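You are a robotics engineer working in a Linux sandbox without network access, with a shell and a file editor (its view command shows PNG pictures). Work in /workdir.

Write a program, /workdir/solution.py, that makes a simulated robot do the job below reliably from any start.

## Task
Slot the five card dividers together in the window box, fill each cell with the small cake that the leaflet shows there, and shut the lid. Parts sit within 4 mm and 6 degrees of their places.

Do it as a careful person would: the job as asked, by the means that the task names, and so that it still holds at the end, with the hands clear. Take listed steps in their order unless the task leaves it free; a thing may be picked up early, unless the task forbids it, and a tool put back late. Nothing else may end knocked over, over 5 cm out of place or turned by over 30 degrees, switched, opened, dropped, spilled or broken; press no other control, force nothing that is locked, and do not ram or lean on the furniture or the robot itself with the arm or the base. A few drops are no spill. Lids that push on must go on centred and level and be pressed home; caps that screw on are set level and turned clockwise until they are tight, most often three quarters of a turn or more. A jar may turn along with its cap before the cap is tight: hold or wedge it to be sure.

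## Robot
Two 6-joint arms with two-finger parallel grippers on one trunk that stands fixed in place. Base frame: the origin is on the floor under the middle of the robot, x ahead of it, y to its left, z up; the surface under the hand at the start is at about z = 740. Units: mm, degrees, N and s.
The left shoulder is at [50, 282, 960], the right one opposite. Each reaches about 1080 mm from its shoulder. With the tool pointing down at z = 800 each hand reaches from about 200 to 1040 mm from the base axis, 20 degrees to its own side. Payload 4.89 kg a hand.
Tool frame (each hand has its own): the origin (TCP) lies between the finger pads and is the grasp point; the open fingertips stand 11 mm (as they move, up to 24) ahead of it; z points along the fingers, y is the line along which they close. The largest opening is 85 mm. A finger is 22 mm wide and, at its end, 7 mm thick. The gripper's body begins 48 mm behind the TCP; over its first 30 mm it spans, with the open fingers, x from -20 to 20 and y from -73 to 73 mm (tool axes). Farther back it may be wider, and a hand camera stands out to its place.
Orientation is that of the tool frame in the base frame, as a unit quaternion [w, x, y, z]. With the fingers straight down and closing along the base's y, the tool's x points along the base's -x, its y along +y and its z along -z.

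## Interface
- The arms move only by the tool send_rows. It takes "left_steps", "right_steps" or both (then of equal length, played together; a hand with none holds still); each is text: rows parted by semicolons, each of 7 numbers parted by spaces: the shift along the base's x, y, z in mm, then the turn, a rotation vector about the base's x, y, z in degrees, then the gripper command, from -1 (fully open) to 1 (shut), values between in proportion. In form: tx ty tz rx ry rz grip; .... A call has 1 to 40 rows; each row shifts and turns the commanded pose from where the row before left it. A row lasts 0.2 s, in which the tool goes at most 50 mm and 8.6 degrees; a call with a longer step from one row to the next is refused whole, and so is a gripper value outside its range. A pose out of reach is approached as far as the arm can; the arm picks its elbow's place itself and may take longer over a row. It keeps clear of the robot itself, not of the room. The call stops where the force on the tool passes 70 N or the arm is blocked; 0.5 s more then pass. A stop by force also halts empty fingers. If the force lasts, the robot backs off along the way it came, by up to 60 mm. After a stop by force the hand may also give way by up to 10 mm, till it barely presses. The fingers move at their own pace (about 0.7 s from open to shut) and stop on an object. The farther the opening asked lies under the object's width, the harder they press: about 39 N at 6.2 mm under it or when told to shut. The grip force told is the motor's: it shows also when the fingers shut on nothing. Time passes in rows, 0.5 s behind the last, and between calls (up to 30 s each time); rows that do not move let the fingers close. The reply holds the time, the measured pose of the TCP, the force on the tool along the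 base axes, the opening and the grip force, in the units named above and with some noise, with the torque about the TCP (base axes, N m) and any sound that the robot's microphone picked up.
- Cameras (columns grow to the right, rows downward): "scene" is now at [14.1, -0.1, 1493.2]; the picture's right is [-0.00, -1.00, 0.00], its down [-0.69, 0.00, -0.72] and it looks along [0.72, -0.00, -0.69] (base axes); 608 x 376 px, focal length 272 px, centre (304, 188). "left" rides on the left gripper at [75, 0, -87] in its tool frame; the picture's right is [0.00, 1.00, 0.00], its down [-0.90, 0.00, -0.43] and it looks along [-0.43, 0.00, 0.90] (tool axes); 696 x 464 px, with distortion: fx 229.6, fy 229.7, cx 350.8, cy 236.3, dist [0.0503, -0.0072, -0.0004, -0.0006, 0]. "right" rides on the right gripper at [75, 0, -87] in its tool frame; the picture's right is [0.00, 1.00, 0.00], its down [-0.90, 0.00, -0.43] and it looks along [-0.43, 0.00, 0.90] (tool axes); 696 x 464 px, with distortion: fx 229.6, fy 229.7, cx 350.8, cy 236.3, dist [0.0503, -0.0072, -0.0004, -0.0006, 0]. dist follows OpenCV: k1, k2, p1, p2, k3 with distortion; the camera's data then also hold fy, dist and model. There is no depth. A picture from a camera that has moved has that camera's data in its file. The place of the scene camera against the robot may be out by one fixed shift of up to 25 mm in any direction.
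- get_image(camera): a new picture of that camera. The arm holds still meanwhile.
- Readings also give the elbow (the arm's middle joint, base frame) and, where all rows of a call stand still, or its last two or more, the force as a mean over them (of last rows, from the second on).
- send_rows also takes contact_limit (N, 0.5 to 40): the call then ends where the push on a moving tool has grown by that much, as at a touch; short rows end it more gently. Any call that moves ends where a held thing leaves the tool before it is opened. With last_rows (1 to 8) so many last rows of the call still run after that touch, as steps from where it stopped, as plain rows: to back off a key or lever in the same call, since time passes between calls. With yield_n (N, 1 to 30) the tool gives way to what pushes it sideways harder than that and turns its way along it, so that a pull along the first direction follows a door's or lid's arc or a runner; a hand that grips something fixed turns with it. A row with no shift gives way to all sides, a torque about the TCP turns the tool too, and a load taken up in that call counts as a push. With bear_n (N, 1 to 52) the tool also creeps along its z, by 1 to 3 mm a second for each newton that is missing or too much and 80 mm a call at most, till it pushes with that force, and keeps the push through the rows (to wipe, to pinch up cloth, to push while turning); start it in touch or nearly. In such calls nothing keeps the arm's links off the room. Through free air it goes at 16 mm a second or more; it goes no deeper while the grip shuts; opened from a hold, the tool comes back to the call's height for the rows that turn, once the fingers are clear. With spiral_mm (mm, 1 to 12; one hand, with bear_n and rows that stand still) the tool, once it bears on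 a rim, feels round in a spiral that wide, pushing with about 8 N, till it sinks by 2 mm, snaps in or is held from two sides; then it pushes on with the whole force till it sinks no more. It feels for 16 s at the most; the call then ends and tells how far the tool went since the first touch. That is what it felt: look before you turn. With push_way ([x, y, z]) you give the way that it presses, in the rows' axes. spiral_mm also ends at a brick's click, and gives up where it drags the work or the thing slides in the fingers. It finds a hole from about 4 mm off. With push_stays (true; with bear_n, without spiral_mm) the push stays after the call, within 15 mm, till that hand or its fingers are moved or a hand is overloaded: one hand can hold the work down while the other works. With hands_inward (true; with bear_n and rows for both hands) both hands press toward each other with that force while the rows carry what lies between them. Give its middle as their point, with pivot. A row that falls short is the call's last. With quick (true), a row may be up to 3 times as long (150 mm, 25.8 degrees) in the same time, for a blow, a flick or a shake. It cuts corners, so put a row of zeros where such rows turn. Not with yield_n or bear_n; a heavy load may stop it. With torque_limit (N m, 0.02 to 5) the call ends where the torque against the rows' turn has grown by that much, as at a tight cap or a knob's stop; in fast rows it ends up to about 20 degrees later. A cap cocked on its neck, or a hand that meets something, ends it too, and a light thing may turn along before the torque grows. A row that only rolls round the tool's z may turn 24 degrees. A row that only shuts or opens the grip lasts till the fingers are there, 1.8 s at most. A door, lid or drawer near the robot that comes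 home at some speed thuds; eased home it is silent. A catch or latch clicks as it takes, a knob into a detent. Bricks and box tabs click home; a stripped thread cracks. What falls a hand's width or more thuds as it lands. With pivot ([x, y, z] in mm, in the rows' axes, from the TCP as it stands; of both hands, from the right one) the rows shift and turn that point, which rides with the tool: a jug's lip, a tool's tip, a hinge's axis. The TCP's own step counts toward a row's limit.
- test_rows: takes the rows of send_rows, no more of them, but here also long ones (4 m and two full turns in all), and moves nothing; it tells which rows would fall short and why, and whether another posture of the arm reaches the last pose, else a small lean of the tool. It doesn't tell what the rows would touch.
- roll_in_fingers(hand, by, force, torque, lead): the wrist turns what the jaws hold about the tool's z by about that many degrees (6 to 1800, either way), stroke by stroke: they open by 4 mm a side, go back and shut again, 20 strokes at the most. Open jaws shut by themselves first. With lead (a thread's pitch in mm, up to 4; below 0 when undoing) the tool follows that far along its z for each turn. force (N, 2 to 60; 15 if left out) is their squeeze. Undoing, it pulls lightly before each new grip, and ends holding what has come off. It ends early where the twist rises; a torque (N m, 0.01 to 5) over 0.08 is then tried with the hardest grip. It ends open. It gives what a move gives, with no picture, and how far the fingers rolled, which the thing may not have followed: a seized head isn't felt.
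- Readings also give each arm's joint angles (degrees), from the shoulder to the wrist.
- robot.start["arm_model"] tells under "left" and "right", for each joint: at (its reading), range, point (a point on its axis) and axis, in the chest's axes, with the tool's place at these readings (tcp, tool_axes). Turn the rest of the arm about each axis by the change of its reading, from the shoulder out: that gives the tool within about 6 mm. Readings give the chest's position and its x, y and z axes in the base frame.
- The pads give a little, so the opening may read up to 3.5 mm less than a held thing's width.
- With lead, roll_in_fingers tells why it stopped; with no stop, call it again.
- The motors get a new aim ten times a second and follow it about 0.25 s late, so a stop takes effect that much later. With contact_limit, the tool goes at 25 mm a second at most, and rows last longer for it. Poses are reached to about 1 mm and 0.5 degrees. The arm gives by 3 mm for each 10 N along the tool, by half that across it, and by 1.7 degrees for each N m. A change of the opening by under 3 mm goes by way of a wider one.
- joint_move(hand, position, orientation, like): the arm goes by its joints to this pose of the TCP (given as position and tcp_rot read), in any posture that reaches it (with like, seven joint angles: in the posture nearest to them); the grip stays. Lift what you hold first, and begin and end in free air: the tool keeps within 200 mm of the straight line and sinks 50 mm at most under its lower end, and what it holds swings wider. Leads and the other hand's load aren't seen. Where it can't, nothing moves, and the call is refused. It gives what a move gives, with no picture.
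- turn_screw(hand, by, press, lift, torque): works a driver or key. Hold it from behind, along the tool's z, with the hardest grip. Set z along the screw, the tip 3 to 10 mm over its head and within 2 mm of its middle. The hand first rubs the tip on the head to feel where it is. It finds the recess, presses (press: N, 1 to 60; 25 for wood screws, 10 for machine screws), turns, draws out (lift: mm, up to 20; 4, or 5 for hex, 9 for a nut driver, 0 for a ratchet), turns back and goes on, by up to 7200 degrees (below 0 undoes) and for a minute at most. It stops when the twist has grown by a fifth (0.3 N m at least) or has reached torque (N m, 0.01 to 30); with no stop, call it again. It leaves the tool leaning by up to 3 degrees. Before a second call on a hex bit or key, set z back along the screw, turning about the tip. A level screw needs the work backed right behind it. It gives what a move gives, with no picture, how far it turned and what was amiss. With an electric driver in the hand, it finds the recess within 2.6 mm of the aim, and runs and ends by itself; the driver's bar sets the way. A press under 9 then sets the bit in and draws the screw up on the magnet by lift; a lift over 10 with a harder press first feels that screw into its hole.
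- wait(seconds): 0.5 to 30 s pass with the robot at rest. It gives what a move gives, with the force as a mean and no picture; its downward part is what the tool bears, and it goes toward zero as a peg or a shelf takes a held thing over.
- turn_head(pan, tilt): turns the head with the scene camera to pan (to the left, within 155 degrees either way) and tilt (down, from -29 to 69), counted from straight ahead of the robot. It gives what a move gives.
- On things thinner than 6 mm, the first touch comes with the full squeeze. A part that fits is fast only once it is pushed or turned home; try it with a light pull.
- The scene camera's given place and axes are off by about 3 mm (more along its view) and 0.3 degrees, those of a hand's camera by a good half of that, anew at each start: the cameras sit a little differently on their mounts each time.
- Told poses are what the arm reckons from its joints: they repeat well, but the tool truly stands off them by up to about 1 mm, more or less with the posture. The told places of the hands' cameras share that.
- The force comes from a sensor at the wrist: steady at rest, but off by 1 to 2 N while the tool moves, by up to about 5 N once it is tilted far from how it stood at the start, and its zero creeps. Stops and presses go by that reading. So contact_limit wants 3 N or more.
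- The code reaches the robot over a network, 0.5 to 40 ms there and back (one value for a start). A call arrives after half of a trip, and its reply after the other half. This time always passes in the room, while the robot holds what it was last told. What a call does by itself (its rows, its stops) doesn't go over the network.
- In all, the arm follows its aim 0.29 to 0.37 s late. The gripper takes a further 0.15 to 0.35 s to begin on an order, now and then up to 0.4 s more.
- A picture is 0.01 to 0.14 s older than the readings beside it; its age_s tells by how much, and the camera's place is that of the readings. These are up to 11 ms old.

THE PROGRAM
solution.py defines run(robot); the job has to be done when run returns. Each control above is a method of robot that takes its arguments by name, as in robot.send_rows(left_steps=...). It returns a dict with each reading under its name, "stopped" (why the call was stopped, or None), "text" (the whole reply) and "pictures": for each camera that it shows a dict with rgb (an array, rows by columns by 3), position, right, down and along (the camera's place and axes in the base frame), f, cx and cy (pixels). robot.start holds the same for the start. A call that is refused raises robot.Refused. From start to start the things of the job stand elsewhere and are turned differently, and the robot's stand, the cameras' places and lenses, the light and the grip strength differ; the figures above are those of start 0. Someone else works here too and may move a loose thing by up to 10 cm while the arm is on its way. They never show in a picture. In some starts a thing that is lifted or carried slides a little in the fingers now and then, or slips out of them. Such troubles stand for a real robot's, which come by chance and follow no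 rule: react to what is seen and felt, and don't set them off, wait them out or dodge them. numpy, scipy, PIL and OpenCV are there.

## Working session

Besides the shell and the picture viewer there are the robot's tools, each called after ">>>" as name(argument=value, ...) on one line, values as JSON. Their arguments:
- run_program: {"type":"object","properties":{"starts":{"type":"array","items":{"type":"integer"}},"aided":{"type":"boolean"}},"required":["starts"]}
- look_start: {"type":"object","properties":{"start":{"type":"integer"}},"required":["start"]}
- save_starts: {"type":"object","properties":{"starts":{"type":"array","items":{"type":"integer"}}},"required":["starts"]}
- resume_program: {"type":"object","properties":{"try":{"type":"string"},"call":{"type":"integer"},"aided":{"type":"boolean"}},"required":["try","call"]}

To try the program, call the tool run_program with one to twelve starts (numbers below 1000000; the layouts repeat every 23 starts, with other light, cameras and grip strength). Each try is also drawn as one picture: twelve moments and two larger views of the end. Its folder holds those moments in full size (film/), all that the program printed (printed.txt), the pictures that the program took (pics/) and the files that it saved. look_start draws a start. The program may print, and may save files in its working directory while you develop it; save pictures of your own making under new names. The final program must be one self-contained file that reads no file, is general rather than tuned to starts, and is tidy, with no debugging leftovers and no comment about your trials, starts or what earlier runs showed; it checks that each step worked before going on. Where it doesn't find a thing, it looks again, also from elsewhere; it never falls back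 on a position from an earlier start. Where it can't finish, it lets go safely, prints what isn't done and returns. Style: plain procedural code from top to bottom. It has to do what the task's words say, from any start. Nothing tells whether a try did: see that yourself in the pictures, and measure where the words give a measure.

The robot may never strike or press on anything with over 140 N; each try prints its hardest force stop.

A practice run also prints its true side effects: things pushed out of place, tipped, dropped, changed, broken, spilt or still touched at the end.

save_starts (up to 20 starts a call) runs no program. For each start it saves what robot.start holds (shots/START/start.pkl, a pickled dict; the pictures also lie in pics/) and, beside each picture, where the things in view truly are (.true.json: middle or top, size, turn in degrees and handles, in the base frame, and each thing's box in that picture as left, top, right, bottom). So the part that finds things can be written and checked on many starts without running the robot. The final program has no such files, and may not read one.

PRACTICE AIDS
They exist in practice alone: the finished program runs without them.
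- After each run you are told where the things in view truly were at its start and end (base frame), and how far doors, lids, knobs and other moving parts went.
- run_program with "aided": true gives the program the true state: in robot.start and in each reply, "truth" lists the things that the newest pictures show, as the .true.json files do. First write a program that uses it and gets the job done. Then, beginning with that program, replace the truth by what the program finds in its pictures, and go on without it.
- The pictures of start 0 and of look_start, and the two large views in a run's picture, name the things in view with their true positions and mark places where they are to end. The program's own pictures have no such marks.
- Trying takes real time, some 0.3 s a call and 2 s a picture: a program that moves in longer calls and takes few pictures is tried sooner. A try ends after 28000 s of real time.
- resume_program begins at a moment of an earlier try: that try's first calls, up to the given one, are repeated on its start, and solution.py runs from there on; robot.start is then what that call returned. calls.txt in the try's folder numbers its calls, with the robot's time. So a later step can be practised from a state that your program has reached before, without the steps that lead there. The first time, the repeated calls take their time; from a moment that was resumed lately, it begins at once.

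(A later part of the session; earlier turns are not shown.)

```bash
cd /workdir; cat dev/p9*.py
```

```text
# ---------------------------------------------------------------- handling the cakes

def release(hand, width):
    set_opening(hand, width)
    state["load"][hand] = state["held"][hand] = None


def follow_cake(cake, hand):
    """How far the cake stands from where it was noted, as far as this hand's camera can tell."""
    view = look(hand)
    fits = [fit_level([view], dict(cake, kind=kind), 6.0) for kind in KINDS if cake["kind"] in (kind, None)]
    if cake["kind"] is None:
        fits.append(fit_cup([view], cake["middle"]))
        fits[-1]["quality"] *= 1.5
    seen = max(fits, key=lambda fit: fit["quality"])
    shift, sight = seen["middle"] - cake["middle"], cake["middle"] - view["place"]
    if tilt_of(cake) > 10.0 or np.linalg.norm(sight[:2]) > -sight[2]:
        across = view["tool"][1][:, 1]
        shift = across * (shift @ across)
    if np.linalg.norm(shift) > 9.0 or seen["quality"] < 0.25:
        raise Trouble("a cake is not where it was")
    cake["middle"] = cake["middle"] + shift
    return np.append(shift, (0.0, 0.0))


def note_held(cake, hand, grip):
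    cake["where"], cake["grip"] = "hand", grip
    state["held"][hand] = cake
    state["load"][hand] = np.array([[*(cake["middle"] - grip[:3]) @ tool_axes(grip), 25.0]])


def close_on_cake(hand, widths, wide):
    """Closes the fingers to one width after the other till they hold something gently. Tells whether they do."""
    for width in widths:
        set_opening(hand, width)
        if holds(hand):
            return True
        set_opening(hand, wide)
    return False


def lift_cake(cake, hand):
    grip = state["pose"][hand]
    if not close_on_cake(hand, CAKE_WIDTH - np.arange(3.0), CAKE_OPENING):
        raise Trouble("the fingers closed on no cake")
    note_held(cake, hand, grip)
    glide(hand, [raised(grip, 40.0)], 14.0)


def take_cake(cake, hand, grip):
    travel(hand, backed(grip, 70.0), CAKE_OPENING)
    for back in (30.0, 0.0):
        grip = grip + follow_cake(cake, hand)
        glide(hand, [backed(grip, back)], 12.0)
    lift_cake(cake, hand)


def put_cake(cake, hand, drop):
    """Sets the held cake down on the table or the board."""
    travel(hand, raised(drop, 40.0))
    glide(hand, [raised(drop, 8.0)], 12.0)
    feel(hand, drop, 4.0, 1.5)
    placed = carried(cake, drop)
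    cake.update(where="table", middle=placed["middle"], axis=UP if placed["axis"][2] > 0.77 else placed["axis"])
    release(hand, CAKE_OPENING)
    glide(hand, [backed(state["pose"][hand], 70.0)], 14.0)


def return_cake(cake, hand):
    """Sets the held cake on a free place, as it lay when it was taken."""
    glide(hand, [raised(state["pose"][hand], max(0.0, RIM_Z + 58.0 - state["pose"][hand][2]))], 10.0)
    drop = plan_drop(cake, hand, cake["grip"], cake["grip"][4], tilt_of(cake), [state["box"]], SIDE)
    put_cake(cake, hand, cake["grip"] if drop is None else drop)


def shift_cake(cake, boxes, fetchers=tuple(SIDE)):
    """Moves a cake to a free place clear of the box's frames, and turns it toward upright on the way."""
    inspect(cake)
    plan = plan_shift(cake, boxes, fetchers)
    if plan is None:
        raise Trouble("a cake lies where no hand can take it")
    hand, grip, drop = plan
    take_cake(cake, hand, grip)
    put_cake(cake, hand, drop)
    inspect(cake)


def stand_cakes_up():
    for _ in range(4 * len(CELLS)):
        toppled = [cake for cake in cakes_at("table") if tilt_of(cake) > 10.0]
        if not toppled:
            return
        shift_cake(min(toppled, key=tilt_of), [state["box"]])
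    raise Trouble("the toppled cakes do not stay upright")


def lower_cake(cake, hand, cell):
    """Sets the held cake in the middle of its cell."""
    for _ in range(3):
        pose = cell_pose(hand, cell, state["box"])
        if pose is None:
            raise Trouble("a cell is out of reach")
        turn = pose[3] - state["box"][2]
        travel(hand, raised(pose, 50.0))
        view = look(hand)
        if box_stays(hand, view):
            break
    else:
        raise Trouble("the box does not stay in its place")
    take_measured_pose(hand)
    held = carried(cake, state["pose"][hand])
    seen = fit_level([view], held, 4.0)
    slide = (seen["middle"] - held["middle"]) @ heading(pose[3])
    if seen["quality"] < 0.2 or abs(slide) > 3.5:
        raise Trouble("the cake has slid in the fingers or out of them")
    pose = over_cell(cell, state["box"], [state["box"][2] + turn])[0]
    pose[:3] -= heading(pose[3]) * (slide - np.clip(0.4 * slide, -0.6, 0.6))
    glide(hand, [raised(pose, 50.0), raised(pose, 20.0)], 10.0)
    if feel(hand, pose, 4.0, 2.0) and state["pose"][hand][2] > pose[2] + 4.0:
        glide(hand, [raised(pose, 50.0)], 10.0)
        raise Trouble("the cake does not go down into its cell")
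    cake.update(where="cell", cell=cell, middle=to_world(state["box"], CELLS[cell]), axis=UP)
    release(hand, CELL_OPENING)
    glide(hand, [raised(pose, 10.0)], 4.0)
    glide(hand, [raised(pose, 50.0)], 14.0)
    if fit_level([look(hand)], cake, 4.0)["quality"] < 0.15:
        raise Trouble("the cake is not to be seen in its cell")


def fill_cell(cell):
    """Brings a cake of the kind that the leaflet shows to a cell, by way of the table if one hand cannot."""
    for _ in range(4):
        if any(cake["cell"] == cell for cake in cakes_at("cell")):
            return
        stand_cakes_up()
        hands = cell_hands(cell, state["box"])
        cakes = [cake for cake in cakes_at("table") if cake["kind"] == state["kinds"][cell]]
        if not cakes or not hands:
            raise Trouble("no %s cake can be brought to its cell" % state["kinds"][cell])
        plan = plan_filling(cell, cakes)
        if plan:
            cake, hand, grip = plan
            take_cake(cake, hand, grip)
            lower_cake(cake, hand, cell)
        else:
            shift_cake(cakes[0], [state["box"]], hands)
    raise Trouble("no cake gets within reach of its cell")


# ---------------------------------------------------------------- handling the box and the cards

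def drag_box(goal):
    """Slides the box by a wall to the goal."""
    plan = plan_drag(state["box"], goal)
    if plan is None:
        raise Trouble("no hand can slide the box")
    hand, wall, grip = plan
    travel(hand, raised(drag_path(state["box"], goal, wall, grip, 2)[0], 45.0), WALL_OPENING)
    follow_box([look(hand)])
    path = drag_path(state["box"], goal, wall, grip, 21)
    glide(hand, [raised(path[0], 45.0), raised(path[0], 18.0)], 12.0)
    if feel(hand, path[0], 5.0, 3.0):
        raise Trouble("the fingers do not get over the box's wall")
    set_opening(hand, 0.0)
    if not holds(hand):
        raise Trouble("the fingers closed on no wall")
    glide(hand, path[1:], 10.0, 3.0)
    note_box(goal)
    set_opening(hand, WALL_OPENING)
    glide(hand, [raised(path[-1], 45.0)], 12.0)
    follow_box([look(hand)], 9.0)


def bring_box_near():
    """Slides the box to where the arms reach all of it, after clearing the cakes out of its way."""
    for _ in range(3):
        plan = plan_box()
        if plan is None:
            raise Trouble("there is no place at which the arms reach the whole box")
        goal, blocking = plan
        if np.allclose(goal, state["box"]):
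            return
        for cake in blocking:
            shift_cake(cake, np.linspace(state["box"], goal, 16))
        drag_box(goal)
        if workable(state["box"]):
            return
    raise Trouble("the box does not get within reach")


def pick_card(card, hand, grip, frame, foot):
    """Pinches a card that stands in this frame with its foot at that height, and lifts it."""
    pose = pinch(frame, foot + CARD_HEIGHT - CARD_GRIP_DEPTH, grip)
    set_opening(hand, CARD_OPENING)
    travel(hand, raised(pose, 60.0))
    glide(hand, [raised(pose, 18.0)], 14.0)
    if feel(hand, pose, 5.0, 3.0):
        raise Trouble("the fingers do not get over a divider")
    set_opening(hand, 0.0)
    if not holds(hand):
        raise Trouble("the fingers closed on no divider")
    spine = to_world(frame, combinations(np.linspace(-0.46, 0.46, 13) * card["length"], [0], [foot + 14]))
    card.update(where="hand", grip=grip,
                balls=np.column_stack([(spine - pose[:3]) @ tool_axes(pose), np.full(len(spine), 14.0)]))
    state["held"][hand], state["load"][hand] = card, card["balls"]
    glide(hand, [raised(pose, 20.0)], 5.0)
    glide(hand, [raised(pose, 60.0)], 14.0)


def take_card(card, hand, grip):
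    """Takes a card from where it stands: in or beside the rack, or loose in the box."""
    top = BOARD_Z + CARD_HEIGHT
    if card["where"] == "loose":
        frame = seat(card, state["box"]) + card["off"] + [0.0, 0.0, plan_way_in(card, hand, [grip], state["box"])[1]]
        pick_card(card, hand, grip, frame, FLOOR_Z + card["proud"] - 5.0)
        return
    if "grip" in card and card["where"] == "rack":
        views = views_of(to_world(card["frame"], (0.0, 0.0, top)), 230.0, 3)
        card["frame"][:2] = fit_frame(views, card_pairs(card["length"], top), card["frame"], 8.0, 0.5)[0][:2]
    travel(hand, raised(pinch(card["frame"], top - CARD_GRIP_DEPTH, grip), 60.0), CARD_OPENING + 22.0)
    frame, quality = fit_frame([look(hand)], card_pairs(card["length"], top, False), card["frame"], 4.0, 0.5)
    if quality < 0.1:
        raise Trouble("a divider is not where it was")
    card["frame"][:2] = to_world(card["frame"], to_frame(card["frame"], frame) * (0, 1, 0))[:2]
    pick_card(card, hand, grip, card["frame"], BOARD_Z)


def sink(hand, home, lift, limit=5.0, step=1.5, enough=4.0):
    """Feels its way down between edges, if need be from a little to either side. Tells how far it stays short."""
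    def shortfall(offset):
        goal = home + np.append(offset * heading(home[3] + 90.0), (0.0, 0.0))
        glide(hand, [raised(state["pose"][hand], home[2] + lift - state["pose"][hand][2]), raised(goal, lift)], 6.0)
        feel(hand, raised(goal, -2.0), limit, step)
        if state["held"][hand] is not None and not holds(hand):
            raise Trouble("the divider has slipped from the fingers")
        return measured(hand)[0][2] - home[2]

    shortfalls = {}
    for offset in (0.0, 0.9, -0.9, 1.8, -1.8, 2.7, -2.7):
        shortfalls[offset] = shortfall(offset)
        if shortfalls[offset] < enough:
            return shortfalls[offset]
    return shortfall(min(shortfalls, key=lambda offset: shortfalls[offset] + 0.5 * abs(offset)))


def return_card(card, hand):
    """Presses the held card level on the board beside its rack, however it hangs in the fingers, and lets go."""
    aside = 13.0 if card["length"] == SHORT_CARD else -13.0
    frame = np.array([*to_world(card["rack"], (0.0, aside, 0.0))[:2], card["rack"][2]])
    pose = pinch(frame, BOARD_Z + CARD_HEIGHT - CARD_GRIP_DEPTH, card["grip"])
    state["load"][hand] = np.vstack([card["balls"], card["balls"] + (0.0, 0.0, 25.0, 0.0)])
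    glide(hand, [raised(state["pose"][hand], max(0.0, RIM_Z + 80.0 - state["pose"][hand][2]))], 10.0)
    travel(hand, raised(pose, 60.0))
    feel(hand, raised(pose, -12.0), 12.0, 1.5)
    card.update(where="rack", frame=frame)
    release(hand, CARD_OPENING)
    glide(hand, [raised(state["pose"][hand], 25.0)], 5.0)
    glide(hand, [raised(pose, 60.0)], 12.0)


def lower_card(card, hand, grip):
    """Brings the held card askew under the rim, turns it straight and feels it down into its slots."""
    for _ in range(3):
        way = plan_way_in(card, hand, [grip], state["box"])
        if way is None:
            raise Trouble("a divider's seat is out of reach")
        travel(hand, card_path(card, state["box"], *way)[0])
        if box_stays(hand, look(hand)):
            break
    else:
        raise Trouble("the box does not stay in its place")
    over, under, straight, _ = card_path(card, state["box"], *way)
    glide(hand, [over])
    if feel(hand, under, 4.0, 2.5):
        raise Trouble("the divider does not get under the box's rim")
    glide(hand, [straight], 5.0, 2.0)
    follow_box([look(hand)])
    home, along = card_path(card, state["box"], *way)[3], heading(straight[3])
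    home[:3] -= along * ((home[:3] - straight[:3]) @ along)
    shortfall = sink(hand, home, straight[2] - home[2])
    if shortfall > CARD_GRIP_DEPTH + 3.0:
        raise Trouble("the divider does not find its slots")
    card.update(where="loose", proud=0.0, off=np.zeros(3))
    release(hand, CARD_OPENING)
    glide(hand, [raised(state["pose"][hand], 55.0)], 12.0)
    view = look(hand)
    follow_box([view])
    if shortfall > 4.0:
        press_card(card)
    note_card(card, [view])
    if card["where"] != "box":
        raise Trouble("the divider does not sit in its place")


def fingers_in_box(frames, tips, alongs, width):
    """The hand and the tool poses with the fingertips at that height across each frame, within the box."""
    grips = combinations(alongs, FLIPS, (0.0, -8.0, 8.0, -16.0, 16.0))
    paths = np.array([[pinch(frame, tips, grip, width) for frame in frames] for grip in grips])
    paths = np.concatenate([paths, raised(paths[:, :1], 45.0)], 1)
    blocks = obstacles(("box", *cakes_at("astray"))) + wall_blocks(state["box"])
    effort = 0.3 * abs(grips[:, 2]) + 0.005 * abs(paths[:, 0, 3])
    rooms = {hand: room_along(hand, paths, width, blocks) for hand in SIDE}
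    score, hand, index = max((min(room, 6.0) - effort[index] - 1e3 * (room < 1.0), hand, index) for hand in SIDE
                             for index, room in enumerate(rooms[hand]))
    if score < -500.0:
        raise Trouble("no hand reaches into the box")
    return hand, paths[index, :-1]


def press_card(card):
    """Presses a card home by its middle, and notes how far its top still stands too high."""
    hand, (pose,) = fingers_in_box([seat(card, state["box"])], FLOOR_Z + CARD_HEIGHT, (0.0,), 0.0)
    travel(hand, raised(pose, 45.0), 0.0)
    glide(hand, [raised(pose, 22.0)], 12.0)
    feel(hand, raised(pose, -3.0), 6.0, 1.0)
    card["proud"] = max(0.0, state["pose"][hand][2] - pose[2])
    glide(hand, [raised(pose, 45.0)], 12.0)


def square_card(card):
    """Draws a short card in the box square, with the shut fingers resting on the top of one end."""
    home = seat(card, state["box"])
    askew = card["off"][2]
    frames = [home + [0.0, 0.0, turn - np.clip(0.4 * askew, -4.5, 4.5)] for turn in (askew, -1.2 * np.sign(askew))]
    hand, (start, goal) = fingers_in_box(frames, FLOOR_Z + CARD_HEIGHT, (-46.0, 46.0), 0.0)
    travel(hand, raised(start, 45.0), 0.0)
    glide(hand, [raised(start, 14.0)], 12.0)
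    glide(hand, [raised(start, 2.0)], 2.0)
    play(hand, between([raised(start, 2.0)] * 6 + [raised(goal, 2.0)], 1.0), bear_n=3.5)
    glide(hand, [raised(goal, 8.0)], 2.0)
    glide(hand, [raised(goal, 45.0)], 12.0)


def set_card(card):
    if card["where"] == "box":
        return
    plan = plan_card(card, state["box"])
    if plan is None and plan_card(card, state["box"], state["cakes"]):
        shift_cake(min(cakes_at("table"), key=lambda cake: np.linalg.norm(cake["middle"][:2] - card["frame"][:2])),
                   [state["box"]])
        plan = plan_card(card, state["box"])
    if plan is None:
        raise Trouble("no hand can bring a divider to the box")
    if card["where"] != "rack":
        take_card(card, *plan)
        return_card(card, plan[0])
    take_card(card, *plan)
    lower_card(card, *plan)
    if abs(card["off"][2]) > 3.5:
        square_card(card)


# ---------------------------------------------------------------- setting the box right, and the lid

def centre_cake(cake):
    """Draws a cake to the middle of its cell with the shut fingers resting lightly on its top."""
    way, points = off_centre(cake), surface(cake)
    rolling = np.cross(cake["axis"], UP)
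    way += rolling * (way @ rolling)
    way *= 1.0 + 1.0 / max(np.linalg.norm(way), 2.0)
    top = cake["middle"][2] + points[np.hypot(*points[:, :2].T) < 12.0, 2].max(initial=CAKE_HEIGHT / 2)
    frames = [(*place[:2], state["box"][2]) for place in (cake["middle"], cake["middle"] + way)]
    hand, (start, goal) = fingers_in_box(frames, top - 3.0, (0.0,), 0.0)
    travel(hand, raised(start, 45.0), 0.0)
    glide(hand, [raised(start, 10.0)], 12.0)
    feel(hand, start, 4.0, 1.0)
    start[2] = goal[2] = max(start[2], state["pose"][hand][2] - 2.5)
    glide(hand, [start, goal], 1.0)
    glide(hand, [raised(goal, 8.0)], 2.0)
    glide(hand, [raised(goal, 45.0)], 12.0)


def fetch_stray(cake):
    """Takes a cake that lies amiss out of the box and sets it on the table. Tells whether it came."""
    plan = plan_fetch(cake)
    if plan is None:
        return False
    hand, grip, high, snug, wide = plan
    noted = cake["middle"]
    travel(hand, raised(high, 45.0), wide, (cake,))
    follow_box([look(hand)])
    grip, high = (pose + np.append(cake["middle"] - noted, (0.0, 0.0)) for pose in (grip, high))
    glide(hand, [raised(high, 45.0), raised(high, 16.0)], 10.0)
    feel(hand, high, 4.0, 1.0)
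    set_opening(hand, snug)
    widths = np.arange(snug - 1.5, 34.9, -1.5)
    for first in range(min(3, len(widths))):
        if sink(hand, grip, high[2] - grip[2], 4.0, 1.0, 3.0) > 5.0:
            break
        grip = state["pose"][hand]
        lift = between([grip, raised(grip, 14.0)], 3.0)[1:]
        if close_on_cake(hand, widths[first:first + 3], snug) and not play(hand, lift) and holds(hand):
            note_held(cake, hand, grip)
            return_cake(cake, hand)
            return True
        set_opening(hand, snug)
    glide(hand, [raised(state["pose"][hand], 14.0)], 3.0)
    glide(hand, [raised(high, 45.0)], 10.0)
    return False


def tidy_box():
    """Takes strays out of the box, turns the cards square and centres the cakes. Tells whether all then sits right."""
    for slack in np.linspace(0.0, 0.8, 6):
        look_into_box()
        strays = sorted(cakes_at("astray"), key=lambda cake: -cake["middle"][2])
        askew = [card for card in cards_at("box") if abs(card["off"][2]) > 2.3 + slack]
        aside = [cake for cake in cakes_at("cell") if np.linalg.norm(off_centre(cake)) > 2.3 + slack]
        if not strays and not askew and not aside:
            return True
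        if (askew and not slack) or not any(fetch_stray(cake) for cake in strays):
            for card in askew:
                square_card(card)
            for cake in strays + aside:
                centre_cake(cake)
    return False


def finish_box():
    """Makes sure that each cell has its cake and that all sits right."""
    for cell in range(len(CELLS)):
        fill_cell(cell)
    tidy = tidy_box()
    if len({cake["cell"] for cake in cakes_at("cell")}) < len(CELLS):
        raise Trouble("a cell is without its cake")
    if not tidy:
        print("Not done: some things in the box may sit a little out of their places.")


def lead_lid(goal):
    """Leads the lid to an angle with one finger; to shut it, the finger presses it home."""
    plan, opens = plan_lid(state["box"], state["lid"], goal), goal > state["lid"]
    if plan is None:
        raise Trouble("no hand reaches the lid")
    hand, grip = plan
    angles = np.linspace(max(state["lid"], 6.0), max(goal, 6.0), int(abs(goal - state["lid"]) / 1.5) + 1)
    travel(hand, raised(lid_path(state["box"], grip, angles, opens)[0], 30.0), LID_OPENING)
    if state["lid"] > 90.0:
        follow_box([look(hand)])
    path = lid_path(state["box"], grip, angles, opens)
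    glide(hand, [raised(path[0], 30.0), path[0]], 8.0)
    glide(hand, path[1:], 4.0)
    end, last = lid_path(state["box"], grip, [goal], opens)
    if not goal:
        feel(hand, raised(last, -4.0), 5.0, 1.0)
        end = raised(last, 30.0)
    glide(hand, [end], 8.0)
    glide(hand, [within_reach(hand, raised(end, 100.0 if not goal else 50.0))])
    state["lid"] = goal


def shut_lid():
    """Shuts the lid and looks whether it is shut, keeping clear of it as if it still stood half open."""
    for _ in range(3):
        lead_lid(0.0)
        state["lid"] = 60.0
        state["lid"] = lid_angle(views_of(to_world(state["box"], (0, -40.0, RIM_Z)), 270.0, 3))
        if state["lid"] < 2.5:
            return
    raise Trouble("the lid does not shut")


# ---------------------------------------------------------------- the job

def free_hand(hand):
    """Puts back what the hand still holds and draws it out of the work."""
    thing = state["held"][hand]
    if thing is not None and holds(hand):
        (return_cake if "kind" in thing else return_card)(thing, hand)
    elif thing is not None:
        thing["where"] = "lost"
    release(hand, CARD_OPENING if state["width"][hand] <= CARD_OPENING else max(state["width"][hand], CELL_OPENING))
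    if state["pose"][hand][2] < RIM_Z + 60.0:
        glide(hand, [within_reach(hand, backed(state["pose"][hand], 60.0))], 10.0)


def take_stock():
    """Frees the hands, looks at everything anew and sets right what has gone amiss in the box."""
    for hand in SIDE:
        free_hand(hand)
    if state["lid"] < 90.0 and len(cakes_at("cell")) == len(CELLS):
        return
    all_seen = look_round()
    if state["lid"] != LID_OPEN:
        lead_lid(LID_OPEN)
        all_seen = look_round()
    if not workable(state["box"]) or not all(map(can_be_taken, cakes_at("table"))):
        bring_box_near()
    if cards_at("box", "lost") or not all_seen:
        tidy_box()


def attempt(step, *things):
    """Does a step; after trouble, a refused call or a search with nothing to go by, it takes stock and tries again."""
    for tries in range(6):
        try:
            if tries:
                take_stock()
            return step(*things)
        except (Trouble, state["robot"].Refused, ValueError, IndexError) as trouble:
            print("Trouble:", trouble)
            last = trouble
    raise Trouble(last)


def park():
    """Leaves both hands empty and clear of the work."""
    for hand in (*SIDE, *SIDE):
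        try:
            if np.linalg.norm(state["pose"][hand] - rest_pose(hand)) > 20.0:
                free_hand(hand)
                travel(hand, rest_pose(hand), alone=False)
        except (Trouble, state["robot"].Refused) as trouble:
            print("Trouble:", trouble)


def run(robot):
    begin(robot)
    try:
        attempt(look_round)
        read = attempt(read_leaflet)
        attempt(bring_box_near)
        if not read and not attempt(read_leaflet):
            raise Trouble("the leaflet cannot be read")
        for card in state["cards"]:
            attempt(set_card, card)
        for cell in range(len(CELLS)):
            attempt(fill_cell, cell)
        attempt(finish_box)
        attempt(shut_lid)
    except Trouble as trouble:
        print("Given up: %s. Not done: %d dividers, %d cakes and the lid."
              % (trouble, len(SLOTS) + 1 - len(cards_at("box")), len(CELLS) - len(cakes_at("cell"))))
    park()
```

```bash
cd /workdir; cat dev/p7*.py; cat dev/x_t12.py; cat /tmp/b.py
```

```text
# ---------------------------------------------------------------- planning: cards, box wall and lid

CARD_GRIP_DEPTH, CARD_OPENING = 13.0, 18.0
WALL_GRIP_DEPTH, WALL_OPENING = 12.0, 24.0
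LID_OPENING = 70.0
FLIPS = (-360.0, -180.0, 0.0, 180.0, 360.0)


def pinch(frame, tips, grip, width=CARD_THICK):
    """The tool pose that has its fingertips at that height, across the frame's x; grip is (along, flip, pitch)."""
    along, flip, pitch = grip
    return backed([*to_world(frame, (along, 0.0, tips)), frame[2] + flip, pitch], tip_lead(width))


def card_path(card, box, grip, turn, twist):
    """Tool poses that bring a held card over the box askew, under the rim, straight, and down to its seat."""
    tips, frame = CARD_HEIGHT - CARD_GRIP_DEPTH, seat(card, box) + [0.0, 0.0, turn]
    angle, depth = (28.0, 9.0) if card["length"] == SHORT_CARD else (17.0, 7.0)
    askew = frame + [0.0, 0.0, twist * angle]
    return [pinch(askew, RIM_Z + 18 + tips, grip), pinch(askew, RIM_Z - depth + tips, grip),
            pinch(frame, RIM_Z - depth + tips, grip), pinch(frame, FLOOR_Z + tips, grip)]


def plan_way_in(card, hand, grips, box, skip=()):
    """The best of the grips, the card's half turns on the way and the side it goes in askew to; or None."""
    ways = [(grip, turn, twist) for grip in grips for turn in FLIPS for twist in (-1.0, 1.0)]
    if not ways:
        return None
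    paths = np.array([card_path(card, box, *way) for way in ways])
    rooms = room_along(hand, paths, CARD_OPENING, obstacles(("box", card, *skip), box) + wall_blocks(box))
    best = np.argmax(np.minimum(rooms, 8.0) - 0.002 * (abs(paths[:, 3, 3]) + [abs(way[0][1]) for way in ways]))
    return ways[best] if rooms[best] > 2.0 else None


def plan_card(card, box, skip=()):
    """The hand and the grip with which a card gets from the rack into the box; None if there are none."""
    around = obstacles((card, *skip), box)
    alongs = (-20.0, 20.0) if card["length"] == SHORT_CARD else (0.0,)
    for lean in (0.0, 8.0, 16.0, 24.0, 30.0):
        for hand in ("right", "left"):
            grips = combinations(alongs, FLIPS[1:4], sorted({-lean, lean}))
            picks = np.array([pinch(card["frame"], BOARD_Z + CARD_HEIGHT - CARD_GRIP_DEPTH, grip) for grip in grips])
            rooms = room_along(hand, np.stack([picks, raised(picks, 25), raised(picks, 60)], 1), CARD_OPENING, around)
            way = plan_way_in(card, hand, grips[rooms > 2.0], box, skip)
            if way:
                return hand, way[0]
    return None


def drag_path(start, goal, wall, grip, count):
    """Tool poses that hold a wall (its frame in the box) while the box slides from start to goal."""
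    boxes = np.linspace(start, goal, count)
    return np.array([pinch([*to_world(box, (*wall[:2], 0))[:2], box[2] + wall[2]], RIM_Z - WALL_GRIP_DEPTH, grip)
                     for box in boxes])


def plan_drag(start, goal, skip=()):
    """The hand, the wall and the grip with which to slide the box to the goal; None if there are none."""
    ways = [((0.0, WALL / 2 - BOX_Y, 0.0), along) for along in (-110.0, -55.0, 0.0, 55.0, 110.0)]
    ways += [((side * (BOX_X - WALL / 2), 0.0, 90.0), along) for side in (-1, 1) for along in (-30.0, 25.0)]
    if cakes_at("cell"):
        ways = [(wall, along) for wall, along in ways + [(ways[0][0], slot) for slot in SLOTS]
                if apart_from(to_world(start, to_world(wall, (along, 0.0, 0.0))), cakes_at("cell"), 40.0)]
    ways = [(wall, np.array([along, flip, pitch])) for wall, along in ways for flip in FLIPS
            for pitch in (-30.0, -15.0, 0.0, 15.0, 30.0)]
    paths = np.array([drag_path(start, goal, wall, grip, 9) for wall, grip in ways])
    ends = [np.stack([paths[:, end], raised(paths[:, end], 45.0)], 1) for end in (0, -1)]
    effort = [0.15 * abs(grip[2]) + 0.03 * abs(grip[0]) + 0.04 * abs(wall[0]) for wall, grip in ways]
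    best = (-1e3, None)
    for hand in SIDE:
        room = room_along(hand, paths, WALL_OPENING, obstacles(("box", "lid", *skip)))
        for box, end in zip((start, goal), ends):
            room = np.minimum(room, room_along(hand, end, WALL_OPENING, obstacles(("box", *skip), box)))
            far_walls = clearance(hand, raised(end[:, 0], WALL_GRIP_DEPTH + 8.0), WALL_OPENING, wall_blocks(box))
            room = np.minimum(room, np.where(far_walls > 2.0, 1e3, -1.0))
        scores = np.where(room > 3.0, np.minimum(room, 10.0) - effort, -1e3)
        if scores.max() > best[0]:
            best = (scores.max(), (hand, *ways[scores.argmax()]))
    return best[1]


def lid_path(box, grip, angles, opens):
    """Tool poses that lead the lid through the angles, after one that stands off it.

    The front finger opens it by its skirt. The rear finger shuts it: with its inner face, and later with its tip.
    """
    angles = np.append(angles[0], angles)
    _, ys, zs = lid_point(0.0, LID_LENGTH, -LID_SKIRT * opens, angles).T
    if opens:
        ys, zs = ys + LID_OPENING / 2, zs - np.interp(angles, (20, 40), (2, 10))
    else:
        ys = ys + np.interp(angles, (0, 20, 50, 60), (4, 10, 10, 0)) - LID_OPENING / 2
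        zs = zs + np.interp(angles, (0, 10, 20, 50, 60), (1, 0, -4, -5, -13))
    ys[0] += -18.0 if opens else 18.0
    return np.array([pinch([*to_world(box, (0, y, 0))[:2], box[2]], z, grip, LID_OPENING) for y, z in zip(ys, zs)])


def plan_lid(box, start, goal, skip=()):
    """The hand and the grip with which to lead the lid from one angle to another; None if there are none."""
    grips = combinations((0.0, -50.0, 50.0, -100.0, 100.0), FLIPS, (0.0, -12.0, 12.0, -24.0, 24.0))
    paths = np.array([lid_path(box, grip, np.linspace(start, goal, 6), goal > start) for grip in grips])
    paths = np.concatenate([paths, raised(paths[:, [0, -1]], 30.0)], 1)
    effort, best = 0.3 * abs(grips[:, 2]) + 0.03 * abs(grips[:, 0]) + 0.002 * abs(paths[:, 0, 3]), (-1e3, None)
    for hand in SIDE:
        room = room_along(hand, paths, LID_OPENING, obstacles(("box", "lid", *skip), box))
        scores = np.where(room > 3.0, -effort, -1e3)
        if scores.max() > best[0]:
            best = (scores.max(), (hand, grips[scores.argmax()]))
    return best[1]


# ---------------------------------------------------------------- planning: cakes

CAKE_OPENING, CAKE_WIDTH, CELL_OPENING = 58.0, 39.5, 44.2
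CELLS = combinations((-120.0, -60.0, 0.0, 60.0, 120.0), (31.0, -31.0), [FLOOR_Z + CAKE_HEIGHT / 2])
PITCHES, CELL_PITCH, CELL_LIFT = np.arange(-69.0, 43.0, 5.0), 6.0, 11.0
LEANING, ON_ITS_SIDE = 23.0, 76.0


def cake_poses(middles, turns, beyond):
    """Tool poses for each middle and each (yaw, pitch), with the fingertips so far beyond the middle."""
    poses = [[*middle, *turn] for middle in middles for turn in turns]
    return backed(poses, tip_lead(CAKE_WIDTH) - beyond)


def cake_room(hand, poses, blocks):
    """The clearance for gripping or letting go of a cake at each pose, with the ways there and away."""
    paths = np.stack([poses, backed(poses, 30.0), backed(poses, 70.0), raised(poses, 40.0)], 1)
    return room_along(hand, paths, (CAKE_OPENING,) * 3 + (CAKE_WIDTH,), blocks)


def cake_grips(cake, hands, pitches, beyond, box=None, square=True):
    """The possible grips as (clearance, hand, pose); with square, the fingers close square to a toppled cake's axis."""
    yaws = np.arange(-210.0, 211.0, 15.0)
    if square and 10.0 < tilt_of(cake) < 170.0:
        yaws = np.degrees(np.arctan2(cake["axis"][1], cake["axis"][0])) + np.array(FLIPS)
    poses, blocks = cake_poses([cake["middle"]], combinations(yaws, pitches), beyond), obstacles((cake,), box)
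    return [(room, hand, pose) for hand in hands for room, pose in zip(cake_room(hand, poses, blocks), poses)
            if room > 2.0]


def can_be_taken(cake, box=None):
    return len(cake_grips(cake, SIDE, PITCHES[::2], 2.0, box, False)) > 0


def plain_grips(cake, hands, box=None):
    return cake_grips(cake, hands, [CELL_PITCH], -1.0, box) if tilt_of(cake) < 10.0 else []


def over_cell(cell, box, yaws):
    """Tool poses that hold a cake in a cell with the fingertips just clear of the cards' tops."""
    return cake_poses([to_world(box, CELLS[cell]) + UP * CELL_LIFT], combinations(yaws, [CELL_PITCH]), -1.0)


def cell_pose(hand, cell, box):
    """The pose in which the hand lets a cake down into a cell, its fingers clear of the walls; None if it cannot."""
    poses = over_cell(cell, box, box[2] + np.arange(-405.0, 406.0, 15.0))
    room = room_along(hand, np.stack([poses, raised(poses, 25.0), raised(poses, 50.0)], 1), CELL_OPENING,
                      lid_blocks(box, state["lid"]))
    walls = clearance(hand, poses, CELL_OPENING, wall_blocks(box))
    scores = np.minimum(room, 8.0) + 3.0 * np.minimum(walls, 7.0) - 0.01 * abs(poses[:, 3])
    scores[(room < 3.0) | (walls < 0.0)] = -1e3
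    return poses[scores.argmax()] if scores.max() > -1e3 else None


def cell_hands(cell, box):
    return [hand for hand in SIDE if cell_pose(hand, cell, box) is not None]


def plan_filling(cell, cakes):
    """The cake, the hand and the grip that fill a cell with room to spare and little turning; or None."""
    goals = {hand: cell_pose(hand, cell, state["box"]) for hand in cell_hands(cell, state["box"])}
    ways = [(min(room, 10.0) - 0.04 * abs(pose[3] - goals[hand][3]), cake, hand, pose)
            for cake in cakes for room, hand, pose in plain_grips(cake, goals)]
    return max(ways, key=lambda way: way[0])[1:] if ways else None


def reaches(hand, places, height, spare=12.0):
    """Whether the hand gets over these level places, pointing down."""
    flat = np.reshape(places, (-1, 2))
    poses = np.column_stack([flat, np.full(len(flat), height), np.zeros((len(flat), 2))])
    return (arm_shape(hand, poses)["spare"] > spare).reshape(np.shape(places)[:-1])


def rack_points():
    return np.vstack([to_world(card["frame"], combinations(np.linspace(-1, 1, 7) * card["length"] / 2, [0], [0]))
                      for card in state["cards"]])[:, :2]


def free_spots(cake, boxes):
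    """Flat places to set a cake down on, clear of the box in each of its frames, with the room round each."""
    half_x, half_y = BOARD_HALF
    local = combinations(np.arange(25.0 - half_x, half_x, 22.0), np.arange(-half_y - 140, half_y + 140, 22.0), [0])
    spots = to_world(state["board"], local)
    from_edge = outside(local[:, :2], (-half_x, -half_y), (half_x, half_y))
    spots[:, 2] = np.where(from_edge < 0.0, BOARD_Z, TABLE_Z)
    room = np.linalg.norm(spots[:, None, :2] - rack_points(), axis=-1).min(1) + 5.0
    boxes = np.atleast_2d(boxes)
    room = np.minimum(room, outside(into_frames(boxes, spots), (-BOX_X, -BOX_Y), (BOX_X, BOX_Y)).min(0))
    room = np.minimum(room, outside(into_frames(boxes[[0, -1]], spots), (-BOX_X, 0), (BOX_X, 140.0)).min(0))
    for other in state["cakes"]:
        if other is not cake and other["where"] == "table":
            room = np.minimum(room, np.linalg.norm(spots[:, :2] - other["middle"][:2], axis=1) - 10.0)
    good = (room > 50.0) & ((from_edge < -24.0) | (from_edge > 36.0)) & (abs(spots[:, 1]) < 490.0)
    return spots[good], room[good]


def rest_height(tilt):
    """How high a cake's middle is when it touches the ground tipped by so much."""
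    height, radius = np.array(SHAPES["yam"])[:, :2].T
    return float(np.max((CAKE_HEIGHT / 2 - height) * np.cos(np.radians(tilt)) + radius * np.sin(np.radians(tilt))))


def turned_pitches(cake, pose, tilt):
    """The pitches at which a cake gripped in this pose comes to the given tilt."""
    toward = cake["axis"] @ heading(pose[3])
    senses = (-1.0, 1.0) if tilt_of(cake) > 170.0 else (1.0 if toward >= 0.0 else -1.0,)
    pitches = [pose[4] + sense * (tilt_of(cake) - tilt) for sense in senses]
    return [pitch for pitch in pitches if PITCHES.min() - 1.0 <= pitch <= PITCHES.max() + 1.0]


def next_tilts(cake):
    """The tilts to which one grip can bring a cake on its way to upright, the best first."""
    tilt = tilt_of(cake)
    return (0.0,) if tilt < 40.0 else (0.0, 12.0) if tilt < 112.0 else (ON_ITS_SIDE, ON_ITS_SIDE + 5.0)


def plan_drop(cake, hand, grip, pitch, tilt, boxes, fetchers):
    """Where the hand can set down a cake that it took in the grip, so that it can be dealt with from there."""
    spots, room = free_spots(cake, boxes)
    served = [reaches(fetcher, spots[:, :2], 860.0) for fetcher in SIDE]
    wanted = np.any([near for fetcher, near in zip(SIDE, served) if fetcher in fetchers], 0)
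    scores = np.minimum(room, 75.0 if tilt < 40 else 130.0) + 30.0 * np.sum(served, 0) * (tilt < 40)
    scores -= 0.04 * np.linalg.norm(spots - cake["middle"], axis=1) + 0.3 * near_edge(spots)
    spots = spots[np.argsort(-scores)[wanted[np.argsort(-scores)]]] + UP * rest_height(tilt)
    turns = combinations(grip[3] + np.arange(-360.0, 360.0, 20.0), [pitch])
    axis, offset = (cake["axis"], cake["middle"] - grip[:3]) @ tool_axes(grip)
    blocks = obstacles((cake,))
    for first in range(0, len(spots), 25):
        poses = np.array([[*spot, *turn] for spot in spots[first:first + 25] for turn in turns])
        middles = poses[:, :3].copy()
        poses[:, :3] -= tool_axes(poses) @ offset
        rooms = cake_room(hand, poses, blocks)
        order = np.argsort(0.002 * np.arange(len(poses)) + 0.005 * abs(poses[:, 3] - grip[3]) - np.minimum(rooms, 7.0))
        for index in order[rooms[order] > 2.0][:8]:
            placed = dict(cake, middle=middles[index], axis=tool_axes(poses[index]) @ axis if tilt > 40 else UP)
            if can_go_on(cake, placed, boxes[-1], fetchers):
                return poses[index]
    return None


def can_go_on(cake, placed, box, fetchers):
    """Whether a cake, once set down so, can be fetched or stood up."""
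    cakes = state["cakes"]
    state["cakes"] = [other for other in cakes if other is not cake]
    if tilt_of(placed) < 10.0:
        good = len(plain_grips(placed, fetchers, box)) > 0
    else:
        grips = cake_grips(placed, SIDE, PITCHES[::2], 6.0, box)
        goal = next_tilts(placed)[0]
        good = sum(len(turned_pitches(placed, pose, goal)) for room, _, pose in grips if room > 3.0) > 1
    state["cakes"] = cakes
    return good


def plan_shift(cake, boxes, fetchers):
    """The hand, the grip and the pose to let go in, which move a cake to a free place and turn it toward upright."""
    tilt = tilt_of(cake)
    beyond = 2.0 if tilt < 40.0 else 6.0
    for goal, square in [(goal, True) for goal in (*next_tilts(cake), tilt)] + [(tilt, False)]:
        grips = cake_grips(cake, SIDE, PITCHES, beyond, square=square)
        ways = [(min(room, 7.0) - 0.002 * ((pose[4] + 8) ** 2 + (pitch + 8) ** 2) - 0.004 * abs(pose[3]), hand, pose,
                 pitch) for room, hand, pose in grips for pitch in turned_pitches(cake, pose, goal)]
        tried = set()
        for _, hand, pose, pitch in sorted(ways, key=lambda way: -way[0]):
            if (hand, round(pitch / 12.0)) not in tried and len(tried) < 8:
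                tried.add((hand, round(pitch / 12.0)))
                drop = plan_drop(cake, hand, pose, pitch, goal, boxes, fetchers)
                if drop is not None:
                    return hand, pose, drop
    return None


def surface(cake):
    """Points on the surface of a cake, counted from its middle."""
    heights = np.linspace(0.0, CAKE_HEIGHT, 20)[:, None, None]
    radii = np.interp(heights, (0.0, 18.0, 24.0, CAKE_HEIGHT), (17.0, CAKE_RADIUS, CAKE_RADIUS, 9.0))
    return ((heights - CAKE_HEIGHT / 2) * cake["axis"] + radii * (RING @ cross_axes(cake["axis"]))).reshape(-1, 3)


def plan_fetch(cake):
    """For a cake in the box: the hand, its poses at the cake and just above the cards, and the openings at both."""
    others = [other for other in cakes_at("cell", "astray") if other is not cake]
    blocks = obstacles(("box", cake, *others)) + box_blocks()
    blocks += [part for other in others for part in cake_blocks(other, 14.0)]
    pitches, shifts = combinations((0.0, 8.0), np.arange(-5.0, 5.1, 1.0)).T
    middle, best = cake["middle"] + UP * 4.0 * (tilt_of(cake) < 10.0), (-1e3, None)
    for yaw in state["box"][2] % 10.0 + np.arange(-210.0, 211.0, 10.0):
        along, across = heading(yaw), heading(yaw + 90.0)
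        extent = surface(cake) @ across
        snug = np.ptp(extent) - 2.0
        tips = middle + along * np.clip(off_centre(cake) @ along, -3.0, 3.0)
        tips = tips + across * (shifts[:, None] + (extent.max() + extent.min()) / 2)
        poses = backed(np.column_stack([tips, np.full(len(tips), yaw), pitches]), tip_lead(snug))
        high = raised(poses, max(FLOOR_Z + CARD_HEIGHT + 1.5 - middle[2], 0.0))
        effort = 8.0 * abs(cake["axis"] @ across) + 0.1 * pitches + 0.1 * abs(shifts) + 0.003 * abs(yaw)
        for hand in SIDE:
            room = clearance(hand, poses, snug, blocks)
            straddles = clearance(hand, poses, snug - 12.0, box_blocks()) < 0.0
            rows = np.flatnonzero(reachable(hand, poses, 8.0) & (room > -1.2) & ~straddles)
            for extra in (0.0, 4.0, 9.0, 15.0) if len(rows) else ():
                margin = extra + 3.0 - 2.0 * abs(shifts[rows])
                scores = 2.0 * np.minimum(room[rows], 1.5) + 0.4 * np.minimum(margin, 7.0) - effort[rows]
                above = room_along(hand, np.stack([high[rows], raised(high[rows], 45.0)], 1), snug + extra, blocks)
                scores[(above < 0.1) | (margin < -3.0)] = -1e3
                if scores.max() > best[0]:
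                    row = rows[scores.argmax()]
                    best = (scores.max(), (hand, poses[row], high[row], snug, snug + extra))
    return best[1]


# ---------------------------------------------------------------- planning: where the box is best worked on

def box_candidates():
    """Frames on the board and clear of the rack in which the arms reach the whole box, with a cost for each."""
    start, (half_x, half_y) = state["box"], BOARD_HALF
    local = combinations(np.arange(40.0 - half_x, half_x - 40, 15.0), np.arange(-half_y, half_y, 15.0), [0])
    frames = np.array([start] + [[x, y, start[2] + turn] for x, y, _ in to_world(state["board"], local)
                                 for turn in np.arange(-200.0, 201.0, 10.0)])
    feet = out_of_frames(frames, combinations((-100, 100), (-45, 45))).reshape(-1, 2)
    feet = into_frames(state["board"][None], feet).reshape(len(frames), -1, 2)
    frames = frames[outside(feet, -BOARD_HALF, BOARD_HALF).max(1) < 0.0]
    cells = np.array([reaches(hand, out_of_frames(frames, CELLS), 860.0) for hand in SIDE])
    frames, cells = frames[cells.any(0).all(1)], cells[:, cells.any(0).all(1)]
    shift = np.linalg.norm(frames[:, :2] - start[:2], axis=1) + 2.0 * abs(frames[:, 2] - start[2])
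    lid_in_the_way = np.minimum(1.0 + np.sin(np.radians(frames[:, 2])), 1.0)
    ways_in = out_of_frames(frames, CELLS - (0.0, 70.0, 0.0))
    costs = 0.003 * shift + 0.6 * (shift > 0.0) + 8.0 * lid_in_the_way + 0.03 * near_edge(ways_in).mean(1)
    for card in cards_at("rack"):
        places = out_of_frames(frames, [(card["slot"], 0.0)])[:, 0]
        yaws, needed = frames[:, 2] + seat(card, np.zeros(3))[2], np.full(len(frames), 1e4)
        for pitch in (24.0, -24.0, 16.0, -16.0, 8.0, -8.0, 0.0):
            poses = np.column_stack([places, np.full(len(frames), 850.0), yaws, np.full(len(frames), pitch)])
            needed[arm_shape("right", poses)["spare"] > 30.0] = abs(pitch)
        shaded = outside(into_frames(frames, [card["frame"]])[:, 0], (-BOX_X, 0), (BOX_X, 140.0)) < 40.0
        costs += 0.008 * needed + 1e3 * shaded
    return frames[costs < 50.0], cells[:, costs < 50.0], costs[costs < 50.0]


def swept(frames, points):
    """How near the box comes to each point (columns) as it slides to each frame (rows)."""
    return np.min([outside(into_frames(state["box"] + part * (frames - state["box"]), points), (-BOX_X, -BOX_Y),
                           (BOX_X, BOX_Y)) for part in np.linspace(0.0, 1.0, 19)], 0)


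def workable(box):
    """Whether the cards, the cakes and the lid could all be handled with the box in this frame."""
    cards = cards_at("rack", "lost")
    return (all(cell_hands(cell, box) for cell in range(len(CELLS))) and plan_lid(box, LID_OPEN, 0.0, state["cakes"])
            and all(plan_card(card, box, state["cakes"] + cards[:index]) for index, card in enumerate(cards)))


def plan_box():
    """The frame to work on the box in and the cakes to clear away first, with the least extra handling; or None."""
    frames, cells, costs = box_candidates()
    cakes = cakes_at("table")
    places = np.reshape([cake["middle"][:2] for cake in cakes], (-1, 2))
    now = state["box"][None]
    near_rack = swept(frames, rack_points())
    costs += 1e3 * (near_rack < np.minimum(14.0, swept(now, rack_points()) - 1.0)).any(1)
    shaded = outside(into_frames(frames, places), (-BOX_X, BOX_Y), (BOX_X, 300.0)) < 25.0
    blocking = (swept(frames, places) < np.minimum(40.0, swept(now, places) - 1.0)) | shaded
    for index, cake in enumerate(cakes):
        if not cake_grips(cake, SIDE, PITCHES[::2], 2.0):
            costs += 1e3 * blocking[:, index]
        if tilt_of(cake) < 10.0:
            own = [cell for cell, kind in enumerate(state["kinds"]) if kind == cake["kind"]]
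            near = np.array([reaches(hand, cake["middle"][:2], 860.0) for hand in SIDE])
            direct = cells[near][:, :, own].any(0).mean(1) if own else 1.0
            costs += np.where(blocking[:, index], 1.2, 1.0 - direct)
    cheap = [index for index in np.argsort(costs)[:400:3] if costs[index] < 500.0]
    stuck = [cake for cake in cakes if not can_be_taken(cake)]
    for index in sorted(cheap, key=lambda index: -sum(can_be_taken(cake, frames[index]) for cake in stuck))[:40]:
        box, first = frames[index], [cake for cake, flag in zip(cakes, blocking[index]) if flag]
        if workable(box) and (np.allclose(box, state["box"]) or plan_drag(state["box"], box, first)):
            return box, first
    return None
import pickle,time
def run(robot):
    begin(robot)
    for h in SIDE: travel(h,rest_pose(h),alone=False)
    rng=np.random.default_rng(0); out=[]; t0=time.time()
    table=[block(np.zeros(3), (1100, 0, TABLE_Z - 50), (560, 900, 50))]
    for hand,count in (('left',600),('right',300)):
        P=np.column_stack([rng.uniform(560,800,40000),SIDE[hand]*rng.uniform(-350,520,40000),rng.uniform(765,1000,40000),rng.uniform(-220,220,40000),rng.uniform(-69,42,40000)])
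        P=P[reachable(hand,P,8.0)]; P=P[clearance(hand,P,58.0,table)>0]; s=arm_shape(hand,P)
        near=np.minimum(s['inner'][:,0],s['wrist'][:,0])
        w=np.exp(-np.maximum(near-420,0)/50)+0.15*(s['bend']<0.55)+0.01
        for p in P[rng.choice(len(P),count,False,w/w.sum())]:
            a=np.array([780,SIDE[hand]*250,1000,0,0.]); pts=[a,a+[0,0,0,p[3]/2,0],a+[0,0,0,p[3],0],[p[0]+100,p[1]*0.7+a[1]*0.3,p[2]+40,p[3],p[4]/2],p]
            if not reachable(hand,between([np.array(q,float) for q in pts]),3.0).all(): pts[3]=[p[0],p[1],p[2]+40,p[3],p[4]/2]
            ok=bool(reachable(hand,between([np.array(q,float) for q in pts]),3.0).all())
            (place,axes),rows=measured(hand),[]
            for q in np.array(pts,float):
                rows.append(' '.join('%.3f'%v for v in (*(q[:3]-place),*Rotation.from_matrix(tool_axes(q)@axes.T).as_rotvec(degrees=True),-0.36))); place,axes=q[:3],tool_axes(q)
            try: text=robot.test_rows(**{hand+'_steps':'; '.join(rows)})['text']
            except robot.Refused as e: text='REFUSED %s'%e
            out.append((hand,p,np.array(pts,float),ok,text))
            if time.time()-t0>(500 if hand=='left' else 750): break
    pickle.dump(out,open('reach.pkl','wb')); print(len(out),time.time()-t0)
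import sys,re; sys.path.insert(0,'/workdir/dev')
from off import *
from collections import Counter
R=pickle.load(open('/workdir/runs/063_start245/reach.pkl','rb'))
print(Counter((r[0],r[3],re.sub(r'[-0-9.]+','#',r[4].split(';')[0])[:110]) for r in R).most_common(14))
rows=[]
for hand,p,pts,ok,text in R:
    if not ok: continue
    s=arm_shape(hand,p); bad='fall short' in text
    first=int(re.search(r'\(row (\d+)',text).group(1)) if bad else 0
    if bad and first<5: continue
    m=np.array([1,SIDE[hand],1])
    rows.append([bad,*(s['inner'][0]*m),*(s['wrist'][0]*m),*(s['forearm_end'][0]*m),s['bend'][0],s['span'][0],s['link_out'][0],clearance(hand,p,58,[block(np.zeros(3), (0, 0, 480), (320, 600, 480))])[0],float(re.search(r'short by ([0-9.]+)',text).group(1)) if bad else 0])
A=np.array(rows,float); np.save('/tmp/A.npy',A); print(len(A),A[:,0].sum())
import matplotlib
```

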